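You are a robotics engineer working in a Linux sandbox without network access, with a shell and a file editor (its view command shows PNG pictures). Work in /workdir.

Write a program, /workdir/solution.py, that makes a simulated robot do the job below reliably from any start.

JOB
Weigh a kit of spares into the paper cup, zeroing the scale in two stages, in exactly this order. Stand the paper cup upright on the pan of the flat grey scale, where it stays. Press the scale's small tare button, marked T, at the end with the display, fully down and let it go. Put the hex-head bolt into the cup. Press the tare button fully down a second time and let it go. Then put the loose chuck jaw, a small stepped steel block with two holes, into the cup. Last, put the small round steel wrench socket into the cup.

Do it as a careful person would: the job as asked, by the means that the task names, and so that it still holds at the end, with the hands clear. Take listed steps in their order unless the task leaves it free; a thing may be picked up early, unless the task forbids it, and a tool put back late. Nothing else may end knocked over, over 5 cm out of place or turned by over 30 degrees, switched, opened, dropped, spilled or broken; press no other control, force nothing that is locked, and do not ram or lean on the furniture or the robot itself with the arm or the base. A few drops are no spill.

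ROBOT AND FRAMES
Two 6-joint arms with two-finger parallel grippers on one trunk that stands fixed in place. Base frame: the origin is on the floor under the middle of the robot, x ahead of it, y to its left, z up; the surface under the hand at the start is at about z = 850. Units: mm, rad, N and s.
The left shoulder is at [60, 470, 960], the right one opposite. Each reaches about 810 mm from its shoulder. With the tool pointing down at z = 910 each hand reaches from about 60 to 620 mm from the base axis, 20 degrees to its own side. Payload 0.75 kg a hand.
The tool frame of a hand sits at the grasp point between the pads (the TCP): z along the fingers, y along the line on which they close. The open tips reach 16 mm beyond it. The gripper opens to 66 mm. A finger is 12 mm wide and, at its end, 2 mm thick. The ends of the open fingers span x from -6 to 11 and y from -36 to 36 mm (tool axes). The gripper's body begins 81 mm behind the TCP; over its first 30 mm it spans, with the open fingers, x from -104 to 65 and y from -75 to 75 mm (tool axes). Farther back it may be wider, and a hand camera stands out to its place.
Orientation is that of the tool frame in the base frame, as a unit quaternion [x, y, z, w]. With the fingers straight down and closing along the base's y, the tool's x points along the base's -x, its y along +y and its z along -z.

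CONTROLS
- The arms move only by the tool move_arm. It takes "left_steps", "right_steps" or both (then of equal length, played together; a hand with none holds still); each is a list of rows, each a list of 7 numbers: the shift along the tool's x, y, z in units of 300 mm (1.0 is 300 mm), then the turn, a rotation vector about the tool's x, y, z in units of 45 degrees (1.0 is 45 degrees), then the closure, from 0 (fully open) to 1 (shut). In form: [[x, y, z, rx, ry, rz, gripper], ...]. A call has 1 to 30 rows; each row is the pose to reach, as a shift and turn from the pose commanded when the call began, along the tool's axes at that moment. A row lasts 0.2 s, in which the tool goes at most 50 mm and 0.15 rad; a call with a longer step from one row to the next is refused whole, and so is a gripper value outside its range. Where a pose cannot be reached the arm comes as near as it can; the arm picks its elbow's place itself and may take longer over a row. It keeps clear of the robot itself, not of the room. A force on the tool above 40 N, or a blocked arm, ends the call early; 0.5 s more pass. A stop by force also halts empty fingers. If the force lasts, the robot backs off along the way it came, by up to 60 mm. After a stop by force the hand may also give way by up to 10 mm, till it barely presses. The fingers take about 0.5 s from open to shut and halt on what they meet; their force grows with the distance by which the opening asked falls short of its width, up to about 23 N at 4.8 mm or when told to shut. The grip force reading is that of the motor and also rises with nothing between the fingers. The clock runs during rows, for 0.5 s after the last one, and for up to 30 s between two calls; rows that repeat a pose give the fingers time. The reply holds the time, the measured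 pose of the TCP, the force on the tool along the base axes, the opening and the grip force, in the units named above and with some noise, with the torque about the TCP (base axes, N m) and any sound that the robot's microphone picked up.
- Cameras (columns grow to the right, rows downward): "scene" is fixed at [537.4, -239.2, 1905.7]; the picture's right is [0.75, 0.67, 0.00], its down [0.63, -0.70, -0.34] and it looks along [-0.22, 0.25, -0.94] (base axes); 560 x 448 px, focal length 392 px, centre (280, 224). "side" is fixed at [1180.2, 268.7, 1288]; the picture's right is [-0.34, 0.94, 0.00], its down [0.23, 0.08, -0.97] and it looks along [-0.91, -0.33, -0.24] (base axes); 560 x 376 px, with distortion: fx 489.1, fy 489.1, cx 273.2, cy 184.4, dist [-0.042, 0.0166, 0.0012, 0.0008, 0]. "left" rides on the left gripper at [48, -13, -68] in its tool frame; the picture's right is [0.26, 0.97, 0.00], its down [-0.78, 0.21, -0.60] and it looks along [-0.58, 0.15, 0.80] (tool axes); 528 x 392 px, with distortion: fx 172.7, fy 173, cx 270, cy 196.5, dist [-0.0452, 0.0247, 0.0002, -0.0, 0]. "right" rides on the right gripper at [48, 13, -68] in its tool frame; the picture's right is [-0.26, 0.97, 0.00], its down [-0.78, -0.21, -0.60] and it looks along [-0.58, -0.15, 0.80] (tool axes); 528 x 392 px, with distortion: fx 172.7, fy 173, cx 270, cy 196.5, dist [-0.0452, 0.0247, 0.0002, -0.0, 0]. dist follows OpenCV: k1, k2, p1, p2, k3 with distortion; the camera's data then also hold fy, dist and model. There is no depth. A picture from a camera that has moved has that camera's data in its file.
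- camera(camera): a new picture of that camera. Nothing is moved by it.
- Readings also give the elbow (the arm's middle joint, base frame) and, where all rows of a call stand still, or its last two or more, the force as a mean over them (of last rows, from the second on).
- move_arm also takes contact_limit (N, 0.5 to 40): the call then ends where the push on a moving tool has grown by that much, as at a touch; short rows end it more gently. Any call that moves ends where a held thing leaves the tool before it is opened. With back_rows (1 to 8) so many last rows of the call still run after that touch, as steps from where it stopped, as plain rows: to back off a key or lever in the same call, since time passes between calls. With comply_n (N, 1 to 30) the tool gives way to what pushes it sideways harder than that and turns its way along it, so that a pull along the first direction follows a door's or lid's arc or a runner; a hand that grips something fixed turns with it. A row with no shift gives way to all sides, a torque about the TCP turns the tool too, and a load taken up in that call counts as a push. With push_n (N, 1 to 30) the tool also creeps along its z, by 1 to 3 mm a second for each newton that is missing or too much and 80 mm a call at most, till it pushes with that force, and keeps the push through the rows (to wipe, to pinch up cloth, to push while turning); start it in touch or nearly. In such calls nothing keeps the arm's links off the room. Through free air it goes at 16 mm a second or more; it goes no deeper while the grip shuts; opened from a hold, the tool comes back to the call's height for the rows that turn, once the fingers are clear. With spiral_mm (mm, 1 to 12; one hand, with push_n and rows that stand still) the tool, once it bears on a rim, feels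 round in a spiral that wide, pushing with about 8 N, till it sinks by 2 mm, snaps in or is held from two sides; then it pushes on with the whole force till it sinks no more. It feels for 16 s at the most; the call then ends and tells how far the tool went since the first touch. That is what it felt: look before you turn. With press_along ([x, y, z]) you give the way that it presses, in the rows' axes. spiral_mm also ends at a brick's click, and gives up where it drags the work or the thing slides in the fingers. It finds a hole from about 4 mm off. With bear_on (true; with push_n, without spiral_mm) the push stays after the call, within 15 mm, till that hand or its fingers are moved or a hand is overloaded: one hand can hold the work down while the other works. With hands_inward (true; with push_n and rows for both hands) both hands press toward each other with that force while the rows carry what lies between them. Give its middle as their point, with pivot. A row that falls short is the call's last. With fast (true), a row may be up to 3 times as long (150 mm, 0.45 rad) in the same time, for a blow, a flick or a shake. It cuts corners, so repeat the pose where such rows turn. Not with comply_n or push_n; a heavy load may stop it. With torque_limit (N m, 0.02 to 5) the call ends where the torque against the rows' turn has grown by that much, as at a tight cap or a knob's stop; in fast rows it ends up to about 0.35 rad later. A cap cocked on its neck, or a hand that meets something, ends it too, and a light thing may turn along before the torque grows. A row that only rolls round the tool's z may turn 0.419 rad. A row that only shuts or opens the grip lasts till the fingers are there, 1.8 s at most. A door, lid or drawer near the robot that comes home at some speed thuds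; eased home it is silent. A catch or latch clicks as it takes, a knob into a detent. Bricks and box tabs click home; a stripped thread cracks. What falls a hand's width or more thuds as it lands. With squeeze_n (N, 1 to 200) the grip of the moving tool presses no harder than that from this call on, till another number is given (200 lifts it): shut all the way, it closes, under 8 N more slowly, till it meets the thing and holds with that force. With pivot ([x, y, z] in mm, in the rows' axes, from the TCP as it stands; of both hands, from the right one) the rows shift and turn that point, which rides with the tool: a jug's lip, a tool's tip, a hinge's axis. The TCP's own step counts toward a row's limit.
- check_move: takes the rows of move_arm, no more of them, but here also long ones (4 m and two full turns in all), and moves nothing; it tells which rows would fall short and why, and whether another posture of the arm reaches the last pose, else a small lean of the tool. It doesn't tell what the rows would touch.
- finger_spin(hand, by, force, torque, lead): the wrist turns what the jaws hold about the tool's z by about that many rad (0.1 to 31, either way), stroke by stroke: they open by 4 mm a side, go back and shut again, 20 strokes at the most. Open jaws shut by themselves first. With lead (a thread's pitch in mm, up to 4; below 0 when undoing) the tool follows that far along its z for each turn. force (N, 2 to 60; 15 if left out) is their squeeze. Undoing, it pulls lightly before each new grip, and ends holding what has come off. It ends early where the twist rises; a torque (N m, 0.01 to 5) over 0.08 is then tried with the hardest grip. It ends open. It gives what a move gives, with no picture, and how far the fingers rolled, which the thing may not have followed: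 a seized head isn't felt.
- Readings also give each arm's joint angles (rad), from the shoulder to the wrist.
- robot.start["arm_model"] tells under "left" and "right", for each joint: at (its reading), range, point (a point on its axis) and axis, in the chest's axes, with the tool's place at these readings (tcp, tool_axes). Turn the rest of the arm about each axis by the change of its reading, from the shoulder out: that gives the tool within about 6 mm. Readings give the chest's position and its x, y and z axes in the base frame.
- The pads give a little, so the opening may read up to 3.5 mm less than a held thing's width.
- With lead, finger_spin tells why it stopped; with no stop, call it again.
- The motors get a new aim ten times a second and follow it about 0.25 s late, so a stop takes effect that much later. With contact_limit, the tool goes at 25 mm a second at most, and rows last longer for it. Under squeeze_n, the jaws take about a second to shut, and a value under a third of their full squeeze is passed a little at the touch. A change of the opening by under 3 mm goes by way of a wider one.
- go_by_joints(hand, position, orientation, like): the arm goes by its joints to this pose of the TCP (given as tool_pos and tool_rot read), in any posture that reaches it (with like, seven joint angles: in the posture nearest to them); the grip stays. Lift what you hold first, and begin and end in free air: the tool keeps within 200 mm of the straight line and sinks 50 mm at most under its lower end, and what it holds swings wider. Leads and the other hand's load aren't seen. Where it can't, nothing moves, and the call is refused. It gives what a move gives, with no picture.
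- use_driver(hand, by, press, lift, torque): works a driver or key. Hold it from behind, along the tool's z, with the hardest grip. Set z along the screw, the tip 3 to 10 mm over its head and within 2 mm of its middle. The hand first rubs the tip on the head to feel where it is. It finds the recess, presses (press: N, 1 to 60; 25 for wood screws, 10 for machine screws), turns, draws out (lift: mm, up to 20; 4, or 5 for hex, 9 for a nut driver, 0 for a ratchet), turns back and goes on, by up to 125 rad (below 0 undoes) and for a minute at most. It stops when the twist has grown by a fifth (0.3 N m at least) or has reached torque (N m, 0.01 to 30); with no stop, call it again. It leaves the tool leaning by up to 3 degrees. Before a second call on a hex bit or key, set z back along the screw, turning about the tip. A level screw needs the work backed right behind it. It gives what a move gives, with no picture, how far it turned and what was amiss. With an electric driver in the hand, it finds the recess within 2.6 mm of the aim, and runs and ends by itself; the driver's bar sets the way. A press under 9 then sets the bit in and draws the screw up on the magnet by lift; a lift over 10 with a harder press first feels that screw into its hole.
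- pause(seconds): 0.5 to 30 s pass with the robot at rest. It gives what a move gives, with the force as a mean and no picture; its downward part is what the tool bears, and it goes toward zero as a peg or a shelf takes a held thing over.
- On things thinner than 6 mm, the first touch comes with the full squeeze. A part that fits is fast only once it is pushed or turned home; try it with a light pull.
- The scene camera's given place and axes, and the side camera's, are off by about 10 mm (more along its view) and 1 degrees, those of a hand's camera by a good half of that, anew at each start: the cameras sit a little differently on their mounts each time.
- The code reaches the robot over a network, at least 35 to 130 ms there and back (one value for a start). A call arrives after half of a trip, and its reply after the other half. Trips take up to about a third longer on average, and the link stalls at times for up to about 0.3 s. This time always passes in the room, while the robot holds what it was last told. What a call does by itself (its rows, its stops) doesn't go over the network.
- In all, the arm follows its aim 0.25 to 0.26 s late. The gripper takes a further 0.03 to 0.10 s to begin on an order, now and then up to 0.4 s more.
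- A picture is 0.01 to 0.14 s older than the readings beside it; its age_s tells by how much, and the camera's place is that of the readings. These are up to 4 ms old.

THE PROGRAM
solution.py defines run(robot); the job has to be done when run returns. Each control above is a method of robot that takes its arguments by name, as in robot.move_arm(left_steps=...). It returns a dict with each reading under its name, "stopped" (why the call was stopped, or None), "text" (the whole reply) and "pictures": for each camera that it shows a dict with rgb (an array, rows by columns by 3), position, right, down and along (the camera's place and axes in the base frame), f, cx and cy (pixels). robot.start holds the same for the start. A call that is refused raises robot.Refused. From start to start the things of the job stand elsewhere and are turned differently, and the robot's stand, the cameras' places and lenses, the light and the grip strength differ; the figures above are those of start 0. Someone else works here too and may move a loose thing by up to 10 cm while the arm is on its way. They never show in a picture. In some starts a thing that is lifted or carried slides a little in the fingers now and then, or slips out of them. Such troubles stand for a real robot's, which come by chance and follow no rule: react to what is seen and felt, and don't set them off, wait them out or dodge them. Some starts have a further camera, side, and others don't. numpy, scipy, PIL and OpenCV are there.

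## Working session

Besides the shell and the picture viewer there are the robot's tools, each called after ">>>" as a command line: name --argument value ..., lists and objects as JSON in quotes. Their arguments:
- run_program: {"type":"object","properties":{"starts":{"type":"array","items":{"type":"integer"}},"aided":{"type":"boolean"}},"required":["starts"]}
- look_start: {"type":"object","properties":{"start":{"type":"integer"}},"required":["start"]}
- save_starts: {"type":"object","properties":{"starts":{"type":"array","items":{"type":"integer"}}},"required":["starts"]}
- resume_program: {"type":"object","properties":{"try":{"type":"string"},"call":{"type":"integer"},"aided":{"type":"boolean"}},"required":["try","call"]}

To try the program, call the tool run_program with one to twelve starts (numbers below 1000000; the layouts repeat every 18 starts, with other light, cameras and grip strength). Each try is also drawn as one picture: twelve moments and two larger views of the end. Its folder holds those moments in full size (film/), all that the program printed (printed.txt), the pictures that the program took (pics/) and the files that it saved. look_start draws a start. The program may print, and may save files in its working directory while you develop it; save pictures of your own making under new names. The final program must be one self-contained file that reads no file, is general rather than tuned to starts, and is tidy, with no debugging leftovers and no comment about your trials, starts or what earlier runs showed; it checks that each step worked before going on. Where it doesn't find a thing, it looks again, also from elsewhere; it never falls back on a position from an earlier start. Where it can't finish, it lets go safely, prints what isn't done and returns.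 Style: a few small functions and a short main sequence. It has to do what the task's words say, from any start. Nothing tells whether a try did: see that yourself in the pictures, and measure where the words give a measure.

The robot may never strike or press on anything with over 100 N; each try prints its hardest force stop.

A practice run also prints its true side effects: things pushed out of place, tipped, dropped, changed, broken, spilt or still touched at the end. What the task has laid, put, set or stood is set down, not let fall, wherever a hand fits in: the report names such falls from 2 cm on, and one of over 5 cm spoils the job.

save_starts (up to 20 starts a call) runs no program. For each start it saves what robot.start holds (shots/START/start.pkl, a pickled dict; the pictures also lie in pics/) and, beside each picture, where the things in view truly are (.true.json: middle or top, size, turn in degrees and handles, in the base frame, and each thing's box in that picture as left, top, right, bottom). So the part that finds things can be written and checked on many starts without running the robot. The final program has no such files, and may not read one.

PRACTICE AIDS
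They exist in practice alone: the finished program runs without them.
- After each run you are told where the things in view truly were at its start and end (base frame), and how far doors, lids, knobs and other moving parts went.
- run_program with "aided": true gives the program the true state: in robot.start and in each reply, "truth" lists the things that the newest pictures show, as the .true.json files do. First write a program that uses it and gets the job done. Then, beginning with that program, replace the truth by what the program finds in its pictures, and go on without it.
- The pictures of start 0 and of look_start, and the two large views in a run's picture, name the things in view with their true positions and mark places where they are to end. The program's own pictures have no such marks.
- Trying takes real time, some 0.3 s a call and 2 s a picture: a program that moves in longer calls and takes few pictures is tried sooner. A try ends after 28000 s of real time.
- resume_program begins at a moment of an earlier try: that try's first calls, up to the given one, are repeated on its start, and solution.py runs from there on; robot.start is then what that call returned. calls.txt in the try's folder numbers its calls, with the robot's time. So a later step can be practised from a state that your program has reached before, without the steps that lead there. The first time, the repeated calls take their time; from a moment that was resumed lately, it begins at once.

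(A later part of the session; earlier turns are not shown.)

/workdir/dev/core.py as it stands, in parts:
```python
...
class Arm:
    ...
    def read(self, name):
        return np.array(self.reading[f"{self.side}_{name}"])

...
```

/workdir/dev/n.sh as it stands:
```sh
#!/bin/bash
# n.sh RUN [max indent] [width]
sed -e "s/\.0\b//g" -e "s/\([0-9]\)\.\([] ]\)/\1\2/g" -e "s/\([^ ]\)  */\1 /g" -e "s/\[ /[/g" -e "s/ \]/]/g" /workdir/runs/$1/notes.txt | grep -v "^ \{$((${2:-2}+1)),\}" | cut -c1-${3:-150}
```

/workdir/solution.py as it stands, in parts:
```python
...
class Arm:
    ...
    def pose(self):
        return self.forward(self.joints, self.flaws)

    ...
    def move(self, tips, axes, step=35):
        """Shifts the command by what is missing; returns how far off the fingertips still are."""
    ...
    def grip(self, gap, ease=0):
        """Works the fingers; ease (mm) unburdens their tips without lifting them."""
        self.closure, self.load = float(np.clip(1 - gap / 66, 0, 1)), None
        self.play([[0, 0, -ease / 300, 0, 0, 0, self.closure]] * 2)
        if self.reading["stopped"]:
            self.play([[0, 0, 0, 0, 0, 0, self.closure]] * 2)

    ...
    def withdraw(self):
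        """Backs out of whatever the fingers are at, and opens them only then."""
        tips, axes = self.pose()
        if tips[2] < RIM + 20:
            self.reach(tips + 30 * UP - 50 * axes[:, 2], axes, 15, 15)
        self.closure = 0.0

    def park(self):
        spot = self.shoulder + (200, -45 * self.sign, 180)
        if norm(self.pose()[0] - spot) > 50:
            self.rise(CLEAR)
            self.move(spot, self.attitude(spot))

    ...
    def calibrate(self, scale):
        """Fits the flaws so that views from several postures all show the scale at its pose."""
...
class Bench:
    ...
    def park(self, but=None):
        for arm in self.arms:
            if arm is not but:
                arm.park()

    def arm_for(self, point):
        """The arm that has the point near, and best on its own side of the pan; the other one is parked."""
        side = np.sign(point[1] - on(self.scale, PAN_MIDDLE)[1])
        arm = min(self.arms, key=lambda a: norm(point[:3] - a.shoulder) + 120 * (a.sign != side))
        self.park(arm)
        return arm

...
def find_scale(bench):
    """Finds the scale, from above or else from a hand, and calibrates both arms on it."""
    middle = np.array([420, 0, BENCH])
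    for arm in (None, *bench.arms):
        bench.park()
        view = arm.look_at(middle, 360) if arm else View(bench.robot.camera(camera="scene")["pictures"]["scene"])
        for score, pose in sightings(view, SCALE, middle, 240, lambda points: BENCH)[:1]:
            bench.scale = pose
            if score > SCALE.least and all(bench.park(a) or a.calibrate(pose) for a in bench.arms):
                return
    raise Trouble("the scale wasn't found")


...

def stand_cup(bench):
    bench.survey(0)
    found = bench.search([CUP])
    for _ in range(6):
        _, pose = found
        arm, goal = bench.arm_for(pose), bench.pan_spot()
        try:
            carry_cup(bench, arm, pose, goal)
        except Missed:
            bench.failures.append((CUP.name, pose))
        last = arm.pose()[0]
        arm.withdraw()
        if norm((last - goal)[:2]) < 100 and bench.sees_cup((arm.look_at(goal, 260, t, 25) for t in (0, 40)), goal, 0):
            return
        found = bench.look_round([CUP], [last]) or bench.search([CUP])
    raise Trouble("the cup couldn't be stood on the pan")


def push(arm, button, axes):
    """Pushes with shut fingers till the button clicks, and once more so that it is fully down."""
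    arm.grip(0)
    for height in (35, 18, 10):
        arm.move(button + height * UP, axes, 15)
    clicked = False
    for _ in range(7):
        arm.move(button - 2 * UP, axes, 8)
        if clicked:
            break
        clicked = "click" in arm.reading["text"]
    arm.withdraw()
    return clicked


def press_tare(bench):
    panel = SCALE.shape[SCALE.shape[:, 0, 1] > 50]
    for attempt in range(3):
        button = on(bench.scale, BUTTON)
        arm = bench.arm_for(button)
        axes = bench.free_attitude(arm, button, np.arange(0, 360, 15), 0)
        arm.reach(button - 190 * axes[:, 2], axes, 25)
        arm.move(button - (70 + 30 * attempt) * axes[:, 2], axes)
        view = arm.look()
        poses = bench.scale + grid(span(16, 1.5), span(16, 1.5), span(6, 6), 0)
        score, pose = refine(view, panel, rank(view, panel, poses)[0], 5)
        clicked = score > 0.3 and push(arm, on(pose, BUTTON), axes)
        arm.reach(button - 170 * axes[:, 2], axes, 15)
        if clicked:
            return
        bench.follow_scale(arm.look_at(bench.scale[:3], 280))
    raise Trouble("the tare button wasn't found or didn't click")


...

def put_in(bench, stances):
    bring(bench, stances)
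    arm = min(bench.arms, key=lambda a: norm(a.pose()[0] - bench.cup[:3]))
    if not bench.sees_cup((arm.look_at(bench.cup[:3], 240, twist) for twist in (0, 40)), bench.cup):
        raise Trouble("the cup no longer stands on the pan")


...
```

```bash
cd /workdir; for r in 013_start39 013_start41; do dev/n.sh $r 4 | grep -B2 -A2 "click" | cut -c1-110 | sed -E 's/ gap.*#/ #/'; done
```

```text
    l to [316 133 873] err [0.1 -0.2 -0.1] [-0.2 0 0.2] F [1 -3 6] #105
    l to [316 133 873] err [0.1 -0.2 -0.1] [-0.2 0 0.2] F [-1 -2 6] #106
  !! #107 ['heard: click']
    l to [316 133 873] err [0.6 0.6 -1.1] [0.1 -0.1 0] F [-8 8 3] #107
    l to [316 133 873] err [0.6 1.2 -1.1] [0.2 -0.1 -0] F [-5 5 1] #108
--
    l to [315 133 884] err [-1.4 -0 -0.9] [-0 -0.1 0.1] F [2 -0 6] #165
    l to [315 133 872] err [0 -1.3 2] [-0 -0.1 0.2] F [1 -2 7] #166
  !! #167 ['heard: click']
    l to [315 133 872] err [-0.5 -0.6 0.1] [-0.1 -0.2 -0.5] F [2 -4 7] #167
    l to [315 133 872] err [-1.5 -0.4 -1.1] [-0.2 0.3 -0.2] F [2 -4 7] #168
    l to [296 84 889] err [-0.1 -0.1 0.7] [0.5 0.2 0.1] F [-7 12 0] #101
    l to [296 84 881] err [3.6 -5.7 7.4] [-1 -0.7 0.2] F [3 -2 7] #102
  !! #103 ['heard: click']
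    l to [296 84 869] err [0.3 -2.8 3] [-0.9 -0.3 -0.5] F [1 -3 16] #103
    l to [296 84 869] err [0.2 -2.8 2.9] [-0.8 -0.5 0] F [-3 5 9] #104
--
    l to [297 83 889] err [0.2 -0.8 0.8] [0 0.2 0.2] F [-8 12 0] #146
    l to [297 83 881] err [3.4 -4.5 5.8] [-0.7 -0.5 0.1] F [1 -1 6] #147
  !! #148 ['heard: click']
    l to [297 83 869] err [2.3 -2.7 4.4] [-1.1 -0.7 0.2] F [3 -3 14] #148
    l to [297 83 869] err [2.6 -2.1 4.2] [-0.9 -0.7 -0.1] F [-3 8 9] #149
```

```bash
cd /workdir/dev; python3 - <<'E'
s=open('sol.py').read()
a=s.index("def push("); b=s.index("def press_tare(")
s=s[:a]+'''def push(arm, button, axes):
    """Pushes with shut fingers in small steps till the button clicks, and two more so that it is fully down."""
    arm.grip(0)
    clicked, further = False, 2
    for height in (35, 18, 10, *[-2] * 9):
        arm.move(np.r_[button[:2], min(button[2] + height, arm.pose()[0][2] - 3)], axes, 10)
        further -= clicked
        clicked |= "click" in arm.reading["text"]
        if not further or arm.reading["stopped"]:
            break
    arm.withdraw()
    return clicked


'''+s[b:]
s=s.replace('''all(bench.park(a) or a.calibrate(pose) for a in bench.arms):''','''all(bench.calibrate(a) for a in bench.arms):''')
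s=s.replace('''    def arm_for(self, point):''','''    def calibrate(self, arm):
        self.park(arm)
        return arm.calibrate(self.scale)

    def arm_for(self, point):''')
s=s.replace('''def stand_cup(bench):
''','''def stand_cup(bench):
    """Carries the cup till it is seen standing well on the pan."""
''').replace('''def press_tare(bench):
''','''def press_tare(bench):
    """Finds the button from close by and pushes it; its click shows that the press took."""
''').replace('''def put_in(bench, stances):
''','''def put_in(bench, stances):
    """Brings the part and sees that the cup still stands."""
''')
open('sol.py','w').write(s)
E
cd ..; cat dev/sol.py dev/dbg.py > solution.py
```

```text
(no output)
```

>>> run_program --starts '[39,41]' --aided true

```text
start 39: the program ran to its end; ended at 366 s after 233 calls; force stops 0; side effects: none; picture: runs/019_start39/film.png
truly, at the start (base frame, mm): paper cup middle [341.0, 337.0, 906.0], turned 176.0 degrees; parts scale pan top [372.0, 32.0, 868.0], turned -180.0 degrees; parts scale tare button middle [317.0, 136.0, 869.0], slid to -0.0 (shut 0.0, open 2.0); bolt middle [557.0, -189.0, 859.0], turned -80.0 degrees; spare chuck jaw middle [337.0, -134.0, 868.0], turned -108.0 degrees; socket middle [443.0, -227.0, 864.0], turned 78.0 degrees; parts scale middle [372.0, 50.0, 859.0], turned -180.0 degrees
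truly, at the end (base frame, mm): paper cup middle [358.0, 4.0, 924.0], turned 150.0 degrees; parts scale pan top [372.0, 32.0, 868.0], turned 180.0 degrees; parts scale tare button middle [317.0, 136.0, 869.0], slid to -0.0 (shut 0.0, open 2.0); bolt middle [357.0, 4.0, 891.0], turned -121.0 degrees; spare chuck jaw middle [353.0, 4.0, 914.0], turned -119.0 degrees; socket middle [355.0, -13.0, 931.0], turned 166.0 degrees; raw casting middle [537.0, 477.0, 898.0], turned -87.0 degrees; hex key middle [522.0, -500.0, 852.0], turned -78.0 degrees; pin gauge middle [537.0, -626.0, 893.0], turned -90.0 degrees; red-marked casting middle [536.0, 614.0, 898.0], turned -92.0 degrees
truly, parts that move: parts scale tare button slides from 0 (shut) to 2 (open) mm: -0 at the start, -0 to 2 on the way, -0 at the end; left table drawer slides from 0 (shut) to 320 (open) mm: 0 at the start, 0 to 0 on the way, 0 at the end; right table drawer slides from 0 (shut) to 320 (open) mm: 0 at the start, 0 to 0 on the way, 0 at the end

start 41: the program ran to its end; ended at 389 s after 218 calls; force stops 0; side effects: none; picture: runs/019_start41/film.png
truly, at the start (base frame, mm): paper cup middle [293.0, 205.0, 906.0], turned 104.0 degrees; parts scale pan top [350.0, -18.0, 868.0], turned 180.0 degrees; parts scale tare button middle [295.0, 86.0, 869.0], slid to -0.0 (shut 0.0, open 2.0); bolt middle [428.0, -326.0, 859.0], turned -51.0 degrees; spare chuck jaw middle [269.0, -197.0, 868.0], turned 136.0 degrees; socket middle [411.0, -180.0, 864.0], turned 1.0 degrees; parts scale middle [350.0, 0.0, 859.0], turned 180.0 degrees; parts tray middle [587.0, 175.0, 867.0], turned -90.0 degrees; left table drawer middle [382.0, 140.0, 726.0], slid to 0.0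 (shut 0.0, open 320.0)
truly, at the end (base frame, mm): paper cup middle [351.0, -9.0, 924.0], turned 100.0 degrees; parts scale pan top [350.0, -18.0, 868.0], turned 180.0 degrees; parts scale tare button middle [295.0, 86.0, 869.0], slid to -0.0 (shut 0.0, open 2.0); bolt middle [352.0, -9.0, 892.0], turned 59.0 degrees; spare chuck jaw middle [349.0, -4.0, 914.0], turned 58.0 degrees; socket middle [355.0, 3.0, 935.0], turned -10.0 degrees; raw casting middle [515.0, 427.0, 898.0], turned -87.0 degrees; hex key middle [500.0, -550.0, 852.0], turned -78.0 degrees; pin gauge middle [515.0, -676.0, 893.0], turned -90.0 degrees
truly, parts that move: parts scale tare button slides from 0 (shut) to 2 (open) mm: -0 at the start, -0 to 2 on the way, -0 at the end; left table drawer slides from 0 (shut) to 320 (open) mm: 0 at the start, 0 to 0 on the way, 0 at the end; right table drawer slides from 0 (shut) to 320 (open) mm: 0 at the start, 0 to 0 on the way, 0 at the end
```

```bash
cd /workdir; for r in 019_start39 019_start41; do dev/n.sh $r 4 | grep -B1 -A3 "click" | cut -c1-110 | sed -E 's/ gap.*#/ #/; s/\] \[[^]]*\] F/] F/'; done
```

```text
    l to [316 134 881] err [-0.1 1 -0.5] F [1 -2 6] #102
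  !! #103 ['heard: click']
    l to [316 134 869] err [-0.1 1 2] F [2 -0 8] #103
    l to [316 134 868] err [-0.2 0.8 1.9] F [2 0 15] #104
    l to [316 134 867] err [-0.2 0.8 3] F [-0 6 19] #105
--
    l to [315 133 871] err [-0.9 -0.7 0.6] F [2 -2 7] #156
  !! #157 ['heard: click']
    l to [315 133 869] err [-1.7 -0.4 1.2] F [-4 2 7] #157
    l to [315 133 867] err [-1.2 -0.6 2.5] F [-2 -1 16] #158
    l to [315 133 867] err [-1.2 -0.6 3] F [-4 1 18] #159
    l to [297 84 880] err [1.5 -3.4 3.3] F [1 -3 7] #102
  !! #103 ['heard: click']
    l to [297 84 868] err [0.7 -1.8 4.6] F [2 -4 16] #103
    l to [297 84 868] err [0.1 -1.7 4.1] F [-2 4 17] #104
    l to [297 84 868] err [0.7 -1.8 4.2] F [-2 1 23] #105
--
    l to [297 84 881] err [3.3 -4.9 5.1] F [4 -3 6] #149
  !! #150 ['heard: click']
    l to [297 84 869] err [0.3 -1.3 4.2] F [3 -5 16] #150
    l to [297 84 869] err [0.4 -1.6 4] F [-2 3 17] #151
    l to [297 84 869] err [0.3 -1.1 3.8] F [-4 3 17] #152
```

```bash
cd /workdir; cp dev/sol.py solution.py; grep -nE "truth|open\(|pickle|start [0-9]" solution.py
```

```text
(no output)
```

>>> run_program --starts '[100,101,102,103,104,105,106,107,108,109,110,111]'

```text
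start 100: the program ran to its end; ended at 375 s after 227 calls; force stops 0; side effects: none; picture: runs/020_start100/film.png
truly, at the start (base frame, mm): paper cup middle [441.0, 248.0, 906.0], turned -170.0 degrees; parts scale pan top [450.0, -84.0, 868.0], turned -180.0 degrees; parts scale tare button middle [395.0, 20.0, 869.0], slid to -0.0 (shut 0.0, open 2.0); bolt middle [480.0, -396.0, 859.0], turned 80.0 degrees; spare chuck jaw middle [336.0, -251.0, 868.0], turned -129.0 degrees; socket middle [473.0, -311.0, 864.0], turned -49.0 degrees; parts scale middle [450.0, -66.0, 859.0], turned -180.0 degrees
truly, at the end (base frame, mm): paper cup middle [421.0, -69.0, 924.0], turned 166.0 degrees; parts scale pan top [450.0, -84.0, 868.0], turned 180.0 degrees; parts scale tare button middle [395.0, 20.0, 869.0], slid to -0.0 (shut 0.0, open 2.0); bolt middle [421.0, -69.0, 890.0], turned 49.0 degrees; spare chuck jaw middle [422.0, -66.0, 913.0], turned -132.0 degrees; socket middle [422.0, -61.0, 933.0], turned 14.0 degrees; red-marked casting middle [614.0, 498.0, 898.0], turned -92.0 degrees; raw casting middle [615.0, 361.0, 898.0], turned -87.0 degrees
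truly, parts that move: parts scale tare button slides from 0 (shut) to 2 (open) mm: -0 at the start, -0 to 2 on the way, -0 at the end; left table drawer slides from 0 (shut) to 320 (open) mm: 0 at the start, 0 to 0 on the way, 0 at the end; right table drawer slides from 0 (shut) to 320 (open) mm: 0 at the start, 0 to 0 on the way, 0 at the end

start 101: the program ran to its end; ended at 422 s after 234 calls; force stops 0; side effects: none; picture: runs/020_start101/film.png
truly, at the start (base frame, mm): paper cup middle [419.0, 337.0, 906.0], turned 52.0 degrees; parts scale pan top [414.0, 32.0, 868.0], turned -180.0 degrees; parts scale tare button middle [359.0, 136.0, 869.0], slid to -0.0 (shut 0.0, open 2.0); bolt middle [502.0, -127.0, 859.0], turned 165.0 degrees; spare chuck jaw middle [380.0, -156.0, 868.0], turned 68.0 degrees; socket middle [293.0, -75.0, 864.0], turned 173.0 degrees; parts scale middle [414.0, 50.0, 859.0], turned -180.0 degrees; hex key middle [564.0, -500.0, 852.0], turned -78.0 degrees; pin gauge middle [579.0, -626.0, 893.0], turned -90.0 degrees; pin gauge middle [579.0, -658.0, 893.0], turned -90.0 degrees; pin gauge middle [579.0, -690.0, 893.0], turned -90.0 degrees; left table drawer middle [432.0, 190.0, 726.0], slid to 0.0 (shut 0.0, open 320.0)
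truly, at the end (base frame, mm): paper cup middle [387.0, 0.0, 924.0], turned 24.0 degrees; parts scale pan top [414.0, 32.0, 868.0], turned 180.0 degrees; parts scale tare button middle [359.0, 136.0, 869.0], slid to -0.0 (shut 0.0, open 2.0); bolt middle [386.0, -1.0, 892.0], turned -125.0 degrees; spare chuck jaw middle [388.0, -8.0, 915.0], turned 56.0 degrees; socket middle [394.0, -18.0, 932.0], turned 15.0 degrees; raw casting middle [579.0, 477.0, 898.0], turned -87.0 degrees
truly, parts that move: parts scale tare button slides from 0 (shut) to 2 (open) mm: -0 at the start, -0 to 2 on the way, -0 at the end; left table drawer slides from 0 (shut) to 320 (open) mm: 0 at the start, 0 to 0 on the way, 0 at the end; right table drawer slides from 0 (shut) to 320 (open) mm: 0 at the start, 0 to 0 on the way, 0 at the end

start 102: the program ran to its end; ended at 478 s after 289 calls; force stops 0; side effects: none; picture: runs/020_start102/film.png
truly, at the start (base frame, mm): paper cup middle [338.0, 368.0, 906.0], turned 91.0 degrees; parts scale pan top [362.0, 32.0, 868.0], turned -180.0 degrees; parts scale tare button middle [307.0, 136.0, 869.0], slid to -0.0 (shut 0.0, open 2.0); bolt middle [511.0, -113.0, 859.0], turned -146.0 degrees; spare chuck jaw middle [301.0, -148.0, 868.0], turned 116.0 degrees; socket middle [323.0, -236.0, 864.0], turned -48.0 degrees; parts scale middle [362.0, 50.0, 859.0], turned -180.0 degrees; hex key middle [512.0, -500.0, 852.0], turned -78.0 degrees; pin gauge middle [527.0, -626.0, 893.0], turned -90.0 degrees; pin gauge middle [527.0, -658.0, 893.0], turned -90.0 degrees; pin gauge block middle [527.0, -690.0, 865.0], turned -90.0 degrees; machined pump housing middle [639.0, -400.0, 894.0], turned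 -114.0 degrees
truly, at the end (base frame, mm): paper cup middle [353.0, 9.0, 924.0], turned 69.0 degrees; parts scale pan top [362.0, 32.0, 868.0], turned -180.0 degrees; parts scale tare button middle [307.0, 136.0, 869.0], slid to -0.0 (shut 0.0, open 2.0); bolt middle [352.0, 9.0, 891.0], turned -125.0 degrees; spare chuck jaw middle [354.0, 7.0, 907.0], turned 60.0 degrees; socket middle [341.0, -3.0, 925.0], turned -46.0 degrees; raw casting middle [527.0, 477.0, 898.0], turned -87.0 degrees; hex key middle [512.0, -500.0, 852.0], turned -78.0 degrees; red-marked casting middle [526.0, 614.0, 898.0], turned -92.0 degrees; pin gauge middle [527.0, -626.0, 893.0], turned -90.0 degrees; pin gauge middle [527.0, -658.0, 893.0], turned -90.0 degrees
truly, parts that move: parts scale tare button slides from 0 (shut) to 2 (open) mm: -0 at the start, -0 to 2 on the way, -0 at the end; left table drawer slides from 0 (shut) to 320 (open) mm: 0 at the start, 0 to 0 on the way, 0 at the end; right table drawer slides from 0 (shut) to 320 (open) mm: 0 at the start, 0 to 0 on the way, 0 at the end

start 103: the program ran to its end; ended at 386 s after 234 calls; force stops 0; side effects: none; picture: runs/020_start103/film.png
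truly, at the start (base frame, mm): paper cup middle [382.0, 317.0, 906.0], turned -7.0 degrees; parts scale pan top [426.0, 32.0, 868.0], turned 180.0 degrees; parts scale tare button middle [371.0, 136.0, 869.0], slid to -0.0 (shut 0.0, open 2.0); bolt middle [419.0, -115.0, 859.0], turned -155.0 degrees; spare chuck jaw middle [451.0, -183.0, 868.0], turned 80.0 degrees; socket middle [384.0, -208.0, 864.0], turned 142.0 degrees; parts scale middle [426.0, 50.0, 859.0], turned 180.0 degrees
truly, at the end (base frame, mm): paper cup middle [404.0, 6.0, 924.0], turned -28.0 degrees; parts scale pan top [426.0, 32.0, 868.0], turned 180.0 degrees; parts scale tare button middle [371.0, 136.0, 869.0], slid to -0.0 (shut 0.0, open 2.0); bolt middle [403.0, 7.0, 889.0], turned -127.0 degrees; spare chuck jaw middle [406.0, 11.0, 912.0], turned 57.0 degrees; socket middle [418.0, 16.0, 929.0], turned 120.0 degrees; raw casting middle [591.0, 477.0, 898.0], turned -87.0 degrees; hex key middle [576.0, -500.0, 852.0], turned -78.0 degrees
truly, parts that move: parts scale tare button slides from 0 (shut) to 2 (open) mm: -0 at the start, -0 to 2 on the way, -0 at the end; left table drawer slides from 0 (shut) to 320 (open) mm: 0 at the start, 0 to 0 on the way, 0 at the end; right table drawer slides from 0 (shut) to 320 (open) mm: 0 at the start, 0 to 0 on the way, 0 at the end

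start 104: the program ran to its end; ended at 380 s after 219 calls; force stops 0; side effects: none; picture: runs/020_start104/film.png
truly, at the start (base frame, mm): paper cup middle [324.0, 192.0, 906.0], turned 176.0 degrees; parts scale pan top [400.0, -28.0, 868.0], turned 180.0 degrees; parts scale tare button middle [345.0, 76.0, 869.0], slid to -0.0 (shut 0.0, open 2.0); bolt middle [501.0, -247.0, 859.0], turned -18.0 degrees; spare chuck jaw middle [319.0, -284.0, 868.0], turned 169.0 degrees; socket middle [385.0, -331.0, 864.0], turned -2.0 degrees; parts scale middle [400.0, -10.0, 859.0], turned 180.0 degrees; left table drawer middle [382.0, 90.0, 726.0], slid to 0.0 (shut 0.0, open 320.0)
truly, at the end (base frame, mm): paper cup middle [408.0, -33.0, 924.0], turned 171.0 degrees; parts scale pan top [400.0, -28.0, 868.0], turned 180.0 degrees; parts scale tare button middle [345.0, 76.0, 869.0], slid to -0.0 (shut 0.0, open 2.0); bolt middle [409.0, -33.0, 890.0], turned 42.0 degrees; spare chuck jaw middle [405.0, -37.0, 912.0], turned -131.0 degrees; socket middle [399.0, -47.0, 929.0], turned -51.0 degrees; raw casting middle [565.0, 417.0, 898.0], turned -87.0 degrees; hex key middle [550.0, -560.0, 852.0], turned -78.0 degrees
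truly, parts that move: parts scale tare button slides from 0 (shut) to 2 (open) mm: -0 at the start, -0 to 2 on the way, -0 at the end; left table drawer slides from 0 (shut) to 320 (open) mm: 0 at the start, 0 to 0 on the way, 0 at the end; right table drawer slides from 0 (shut) to 320 (open) mm: 0 at the start, 0 to 0 on the way, 0 at the end

start 105: the program ran to its end; ended at 387 s after 223 calls; force stops 0; side effects: none; picture: runs/020_start105/film.png
truly, at the start (base frame, mm): paper cup middle [356.0, 209.0, 906.0], turned -45.0 degrees; parts scale pan top [382.0, -18.0, 868.0], turned 180.0 degrees; parts scale tare button middle [327.0, 86.0, 869.0], slid to -0.0 (shut 0.0, open 2.0); bolt middle [530.0, -106.0, 859.0], turned 88.0 degrees; spare chuck jaw middle [342.0, -230.0, 868.0], turned 69.0 degrees; socket middle [452.0, -320.0, 864.0], turned 130.0 degrees; parts scale middle [382.0, 0.0, 859.0], turned 180.0 degrees
truly, at the end (base frame, mm): paper cup middle [384.0, -19.0, 924.0], turned -57.0 degrees; parts scale pan top [382.0, -18.0, 868.0], turned 180.0 degrees; parts scale tare button middle [327.0, 86.0, 869.0], slid to -0.0 (shut 0.0, open 2.0); bolt middle [385.0, -19.0, 889.0], turned 57.0 degrees; spare chuck jaw middle [387.0, -15.0, 912.0], turned 56.0 degrees; socket middle [394.0, -4.0, 930.0], turned 139.0 degrees; raw casting middle [547.0, 427.0, 898.0], turned -87.0 degrees; red-marked casting middle [546.0, 564.0, 898.0], turned -92.0 degrees; hex key middle [532.0, -550.0, 852.0], turned -78.0 degrees
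truly, parts that move: parts scale tare button slides from 0 (shut) to 2 (open) mm: -0 at the start, -0 to 2 on the way, -0 at the end; left table drawer slides from 0 (shut) to 320 (open) mm: 0 at the start, 0 to 0 on the way, 0 at the end; right table drawer slides from 0 (shut) to 320 (open) mm: 0 at the start, 0 to 0 on the way, 0 at the end

start 106: the program ran to its end; ended at 383 s after 219 calls; force stops 0; side effects: none; picture: runs/020_start106/film.png
truly, at the start (base frame, mm): paper cup middle [377.0, 196.0, 906.0], turned 158.0 degrees; parts scale pan top [367.0, -68.0, 868.0], turned -180.0 degrees; parts scale tare button middle [312.0, 36.0, 869.0], slid to -0.0 (shut 0.0, open 2.0); bolt middle [442.0, -217.0, 859.0], turned 168.0 degrees; spare chuck jaw middle [330.0, -260.0, 868.0], turned -40.0 degrees; socket middle [461.0, -267.0, 864.0], turned 44.0 degrees; parts scale middle [367.0, -50.0, 859.0], turned -180.0 degrees; parts tray middle [604.0, 125.0, 867.0], turned -90.0 degrees; left table drawer middle [432.0, 90.0, 726.0], slid to 0.0 (shut 0.0, open 320.0)
truly, at the end (base frame, mm): paper cup middle [365.0, -67.0, 924.0], turned 146.0 degrees; parts scale pan top [367.0, -68.0, 868.0], turned -180.0 degrees; parts scale tare button middle [312.0, 36.0, 869.0], slid to -0.0 (shut 0.0, open 2.0); bolt middle [364.0, -67.0, 890.0], turned -126.0 degrees; spare chuck jaw middle [355.0, -67.0, 912.0], turned 55.0 degrees; socket middle [350.0, -64.0, 932.0], turned 105.0 degrees; raw casting middle [532.0, 377.0, 898.0], turned -87.0 degrees; red-marked casting middle [531.0, 514.0, 898.0], turned -92.0 degrees; hex key middle [517.0, -600.0, 852.0], turned -78.0 degrees
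truly, parts that move: parts scale tare button slides from 0 (shut) to 2 (open) mm: -0 at the start, -0 to 2 on the way, -0 at the end; left table drawer slides from 0 (shut) to 320 (open) mm: 0 at the start, 0 to 0 on the way, 0 at the end; right table drawer slides from 0 (shut) to 320 (open) mm: 0 at the start, 0 to 0 on the way, 0 at the end

start 107: the program ran to its end; ended at 368 s after 221 calls; force stops 0; side effects: none; picture: runs/020_start107/film.png
truly, at the start (base frame, mm): paper cup middle [330.0, 203.0, 906.0], turned -28.0 degrees; parts scale pan top [375.0, -18.0, 868.0], turned 180.0 degrees; parts scale tare button middle [320.0, 86.0, 869.0], slid to -0.0 (shut 0.0, open 2.0); bolt middle [479.0, -306.0, 859.0], turned 19.0 degrees; spare chuck jaw middle [312.0, -182.0, 868.0], turned 144.0 degrees; socket middle [305.0, -324.0, 864.0], turned 141.0 degrees; parts scale middle [375.0, 0.0, 859.0], turned 180.0 degrees
truly, at the end (base frame, mm): paper cup middle [375.0, -19.0, 924.0], turned -31.0 degrees; parts scale pan top [375.0, -18.0, 868.0], turned 180.0 degrees; parts scale tare button middle [320.0, 86.0, 869.0], slid to -0.0 (shut 0.0, open 2.0); bolt middle [377.0, -20.0, 890.0], turned 50.0 degrees; spare chuck jaw middle [386.0, -25.0, 911.0], turned -129.0 degrees; socket middle [364.0, -7.0, 887.0], turned 173.0 degrees; raw casting middle [540.0, 427.0, 898.0], turned -87.0 degrees; red-marked casting middle [539.0, 564.0, 898.0], turned -92.0 degrees; hex key middle [525.0, -550.0, 852.0], turned -78.0 degrees
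truly, parts that move: parts scale tare button slides from 0 (shut) to 2 (open) mm: -0 at the start, -0 to 2 on the way, -0 at the end; left table drawer slides from 0 (shut) to 320 (open) mm: 0 at the start, 0 to 0 on the way, 0 at the end; right table drawer slides from 0 (shut) to 320 (open) mm: 0 at the start, 0 to 0 on the way, 0 at the end

start 108: the program ran to its end; ended at 383 s after 221 calls; force stops 0; side effects: none; picture: runs/020_start108/film.png
truly, at the start (base frame, mm): paper cup middle [423.0, 288.0, 906.0], turned -170.0 degrees; parts scale pan top [416.0, -18.0, 868.0], turned 180.0 degrees; parts scale tare button middle [361.0, 86.0, 869.0], slid to -0.0 (shut 0.0, open 2.0); bolt middle [542.0, -310.0, 859.0], turned -40.0 degrees; spare chuck jaw middle [479.0, -144.0, 868.0], turned -12.0 degrees; socket middle [444.0, -303.0, 864.0], turned 167.0 degrees; parts scale middle [416.0, 0.0, 859.0], turned 180.0 degrees
truly, at the end (base frame, mm): paper cup middle [399.0, -31.0, 924.0], turned 172.0 degrees; parts scale pan top [416.0, -18.0, 868.0], turned 180.0 degrees; parts scale tare button middle [361.0, 86.0, 869.0], slid to -0.0 (shut 0.0, open 2.0); bolt middle [400.0, -32.0, 892.0], turned 47.0 degrees; spare chuck jaw middle [394.0, -25.0, 911.0], turned 52.0 degrees; socket middle [411.0, -40.0, 922.0], turned -153.0 degrees; raw casting middle [581.0, 427.0, 898.0], turned -87.0 degrees; red-marked casting middle [580.0, 564.0, 898.0], turned -92.0 degrees
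truly, parts that move: parts scale tare button slides from 0 (shut) to 2 (open) mm: -0 at the start, -0 to 2 on the way, -0 at the end; left table drawer slides from 0 (shut) to 320 (open) mm: 0 at the start, 0 to 0 on the way, 0 at the end; right table drawer slides from 0 (shut) to 320 (open) mm: 0 at the start, 0 to 0 on the way, 0 at the end

start 109: the program ran to its end; ended at 440 s after 248 calls; force stops 0; side effects: none; picture: runs/020_start109/film.png
truly, at the start (base frame, mm): paper cup middle [377.0, 388.0, 906.0], turned 155.0 degrees; parts scale pan top [366.0, 82.0, 868.0], turned -180.0 degrees; parts scale tare button middle [311.0, 186.0, 869.0], slid to -0.0 (shut 0.0, open 2.0); bolt middle [392.0, -229.0, 859.0], turned -112.0 degrees; spare chuck jaw middle [311.0, -76.0, 868.0], turned -3.0 degrees; socket middle [446.0, -47.0, 864.0], turned -108.0 degrees; parts scale middle [366.0, 100.0, 859.0], turned -180.0 degrees; pin gauge middle [531.0, -576.0, 893.0], turned -90.0 degrees; hex key middle [516.0, -450.0, 852.0], turned -78.0 degrees; pin gauge middle [531.0, -608.0, 893.0], turned -90.0 degrees; pin gauge middle [531.0, -640.0, 893.0], turned -90.0 degrees; pin gauge middle [531.0, -672.0, 893.0], turned -90.0 degrees; pin gauge block middle [531.0, -640.0, 865.0], turned -90.0 degrees; raw casting middle [531.0, 527.0, 898.0], turned -87.0 degrees; parts tray middle [603.0, 275.0, 867.0], turned -90.0 degrees; pin gauge middle [531.0, -704.0, 893.0], turned -90.0 degrees
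truly, at the end (base frame, mm): paper cup middle [340.0, 54.0, 924.0], turned 123.0 degrees; parts scale pan top [366.0, 82.0, 868.0], turned -180.0 degrees; parts scale tare button middle [311.0, 186.0, 869.0], slid to -0.0 (shut 0.0, open 2.0); bolt middle [340.0, 53.0, 889.0], turned -118.0 degrees; spare chuck jaw middle [336.0, 50.0, 912.0], turned 64.0 degrees; socket middle [325.0, 46.0, 931.0], turned -61.0 degrees; raw casting middle [531.0, 527.0, 898.0], turned -87.0 degrees; hex key middle [516.0, -450.0, 852.0], turned -78.0 degrees; pin gauge middle [531.0, -576.0, 893.0], turned -90.0 degrees; pin gauge middle [531.0, -608.0, 893.0], turned -90.0 degrees; pin gauge middle [531.0, -640.0, 893.0], turned -90.0 degrees; red-marked casting middle [530.0, 664.0, 898.0], turned -92.0 degrees
truly, parts that move: parts scale tare button slides from 0 (shut) to 2 (open) mm: -0 at the start, -0 to 2.1 on the way, -0 at the end; left table drawer slides from 0 (shut) to 320 (open) mm: 0 at the start, 0 to 0 on the way, 0 at the end; right table drawer slides from 0 (shut) to 320 (open) mm: 0 at the start, 0 to 0 on the way, 0 at the end

start 110: the program ran to its end; ended at 378 s after 221 calls; force stops 0; side effects: none; picture: runs/020_start110/film.png
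truly, at the start (base frame, mm): paper cup middle [378.0, 148.0, 906.0], turned 13.0 degrees; parts scale pan top [450.0, -157.0, 868.0], turned 180.0 degrees; parts scale tare button middle [395.0, -53.0, 869.0], slid to -0.0 (shut 0.0, open 2.0); bolt middle [447.0, -325.0, 859.0], turned -156.0 degrees; spare chuck jaw middle [323.0, -260.0, 868.0], turned -104.0 degrees; socket middle [371.0, -335.0, 864.0], turned -131.0 degrees; parts scale middle [450.0, -139.0, 859.0], turned 180.0 degrees; red-marked casting middle [614.0, 425.0, 898.0], turned -92.0 degrees
truly, at the end (base frame, mm): paper cup middle [426.0, -141.0, 924.0], turned 2.0 degrees; parts scale pan top [450.0, -157.0, 868.0], turned -180.0 degrees; parts scale tare button middle [395.0, -53.0, 869.0], slid to -0.0 (shut 0.0, open 2.0); bolt middle [426.0, -141.0, 889.0], turned -140.0 degrees; spare chuck jaw middle [423.0, -143.0, 912.0], turned -136.0 degrees; socket middle [412.0, -151.0, 928.0], turned -58.0 degrees; red-marked casting middle [614.0, 425.0, 898.0], turned -92.0 degrees
truly, parts that move: parts scale tare button slides from 0 (shut) to 2 (open) mm: -0 at the start, -0 to 2 on the way, -0 at the end; left table drawer slides from 0 (shut) to 320 (open) mm: 0 at the start, 0 to 0 on the way, 0 at the end; right table drawer slides from 0 (shut) to 320 (open) mm: 0 at the start, 0 to 0 on the way, 0 at the end

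start 111: the program ran to its end; ended at 503 s after 291 calls; force stops 0; side effects: none; picture: runs/020_start111/film.png
truly, at the start (base frame, mm): paper cup middle [341.0, 337.0, 906.0], turned 176.0 degrees; parts scale pan top [372.0, 32.0, 868.0], turned -180.0 degrees; parts scale tare button middle [317.0, 136.0, 869.0], slid to -0.0 (shut 0.0, open 2.0); bolt middle [557.0, -189.0, 859.0], turned -80.0 degrees; spare chuck jaw middle [337.0, -134.0, 868.0], turned -108.0 degrees; socket middle [443.0, -227.0, 864.0], turned 78.0 degrees; parts scale middle [372.0, 50.0, 859.0], turned -180.0 degrees
truly, at the end (base frame, mm): paper cup middle [356.0, 6.0, 924.0], turned 149.0 degrees; parts scale pan top [372.0, 32.0, 868.0], turned -180.0 degrees; parts scale tare button middle [317.0, 136.0, 869.0], slid to -0.0 (shut 0.0, open 2.0); bolt middle [355.0, 6.0, 891.0], turned -122.0 degrees; spare chuck jaw middle [354.0, 2.0, 914.0], turned -123.0 degrees; socket middle [349.0, -10.0, 930.0], turned 173.0 degrees; raw casting middle [537.0, 477.0, 898.0], turned -87.0 degrees; hex key middle [522.0, -500.0, 852.0], turned -78.0 degrees; red-marked casting middle [536.0, 614.0, 898.0], turned -92.0 degrees; pin gauge middle [537.0, -626.0, 893.0], turned -90.0 degrees
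truly, parts that move: parts scale tare button slides from 0 (shut) to 2 (open) mm: -0 at the start, -0 to 2 on the way, -0 at the end; left table drawer slides from 0 (shut) to 320 (open) mm: 0 at the start, 0 to 0 on the way, 0 at the end; right table drawer slides from 0 (shut) to 320 (open) mm: 0 at the start, 0 to 0 on the way, 0 at the end
```

```bash
cd /workdir && cmp solution.py dev/sol.py && wc -l solution.py && ls runs | tail -15 && ls runs/020_start102 && cat runs/020_start102/printed.txt | head -50
```

```text
797 solution.py
018_start50
019_start39
019_start41
020_start100
020_start101
020_start102
020_start103
020_start104
020_start105
020_start106
020_start107
020_start108
020_start109
020_start110
020_start111
calls.txt
film
film.png
pics
printed.txt
solution.py
```

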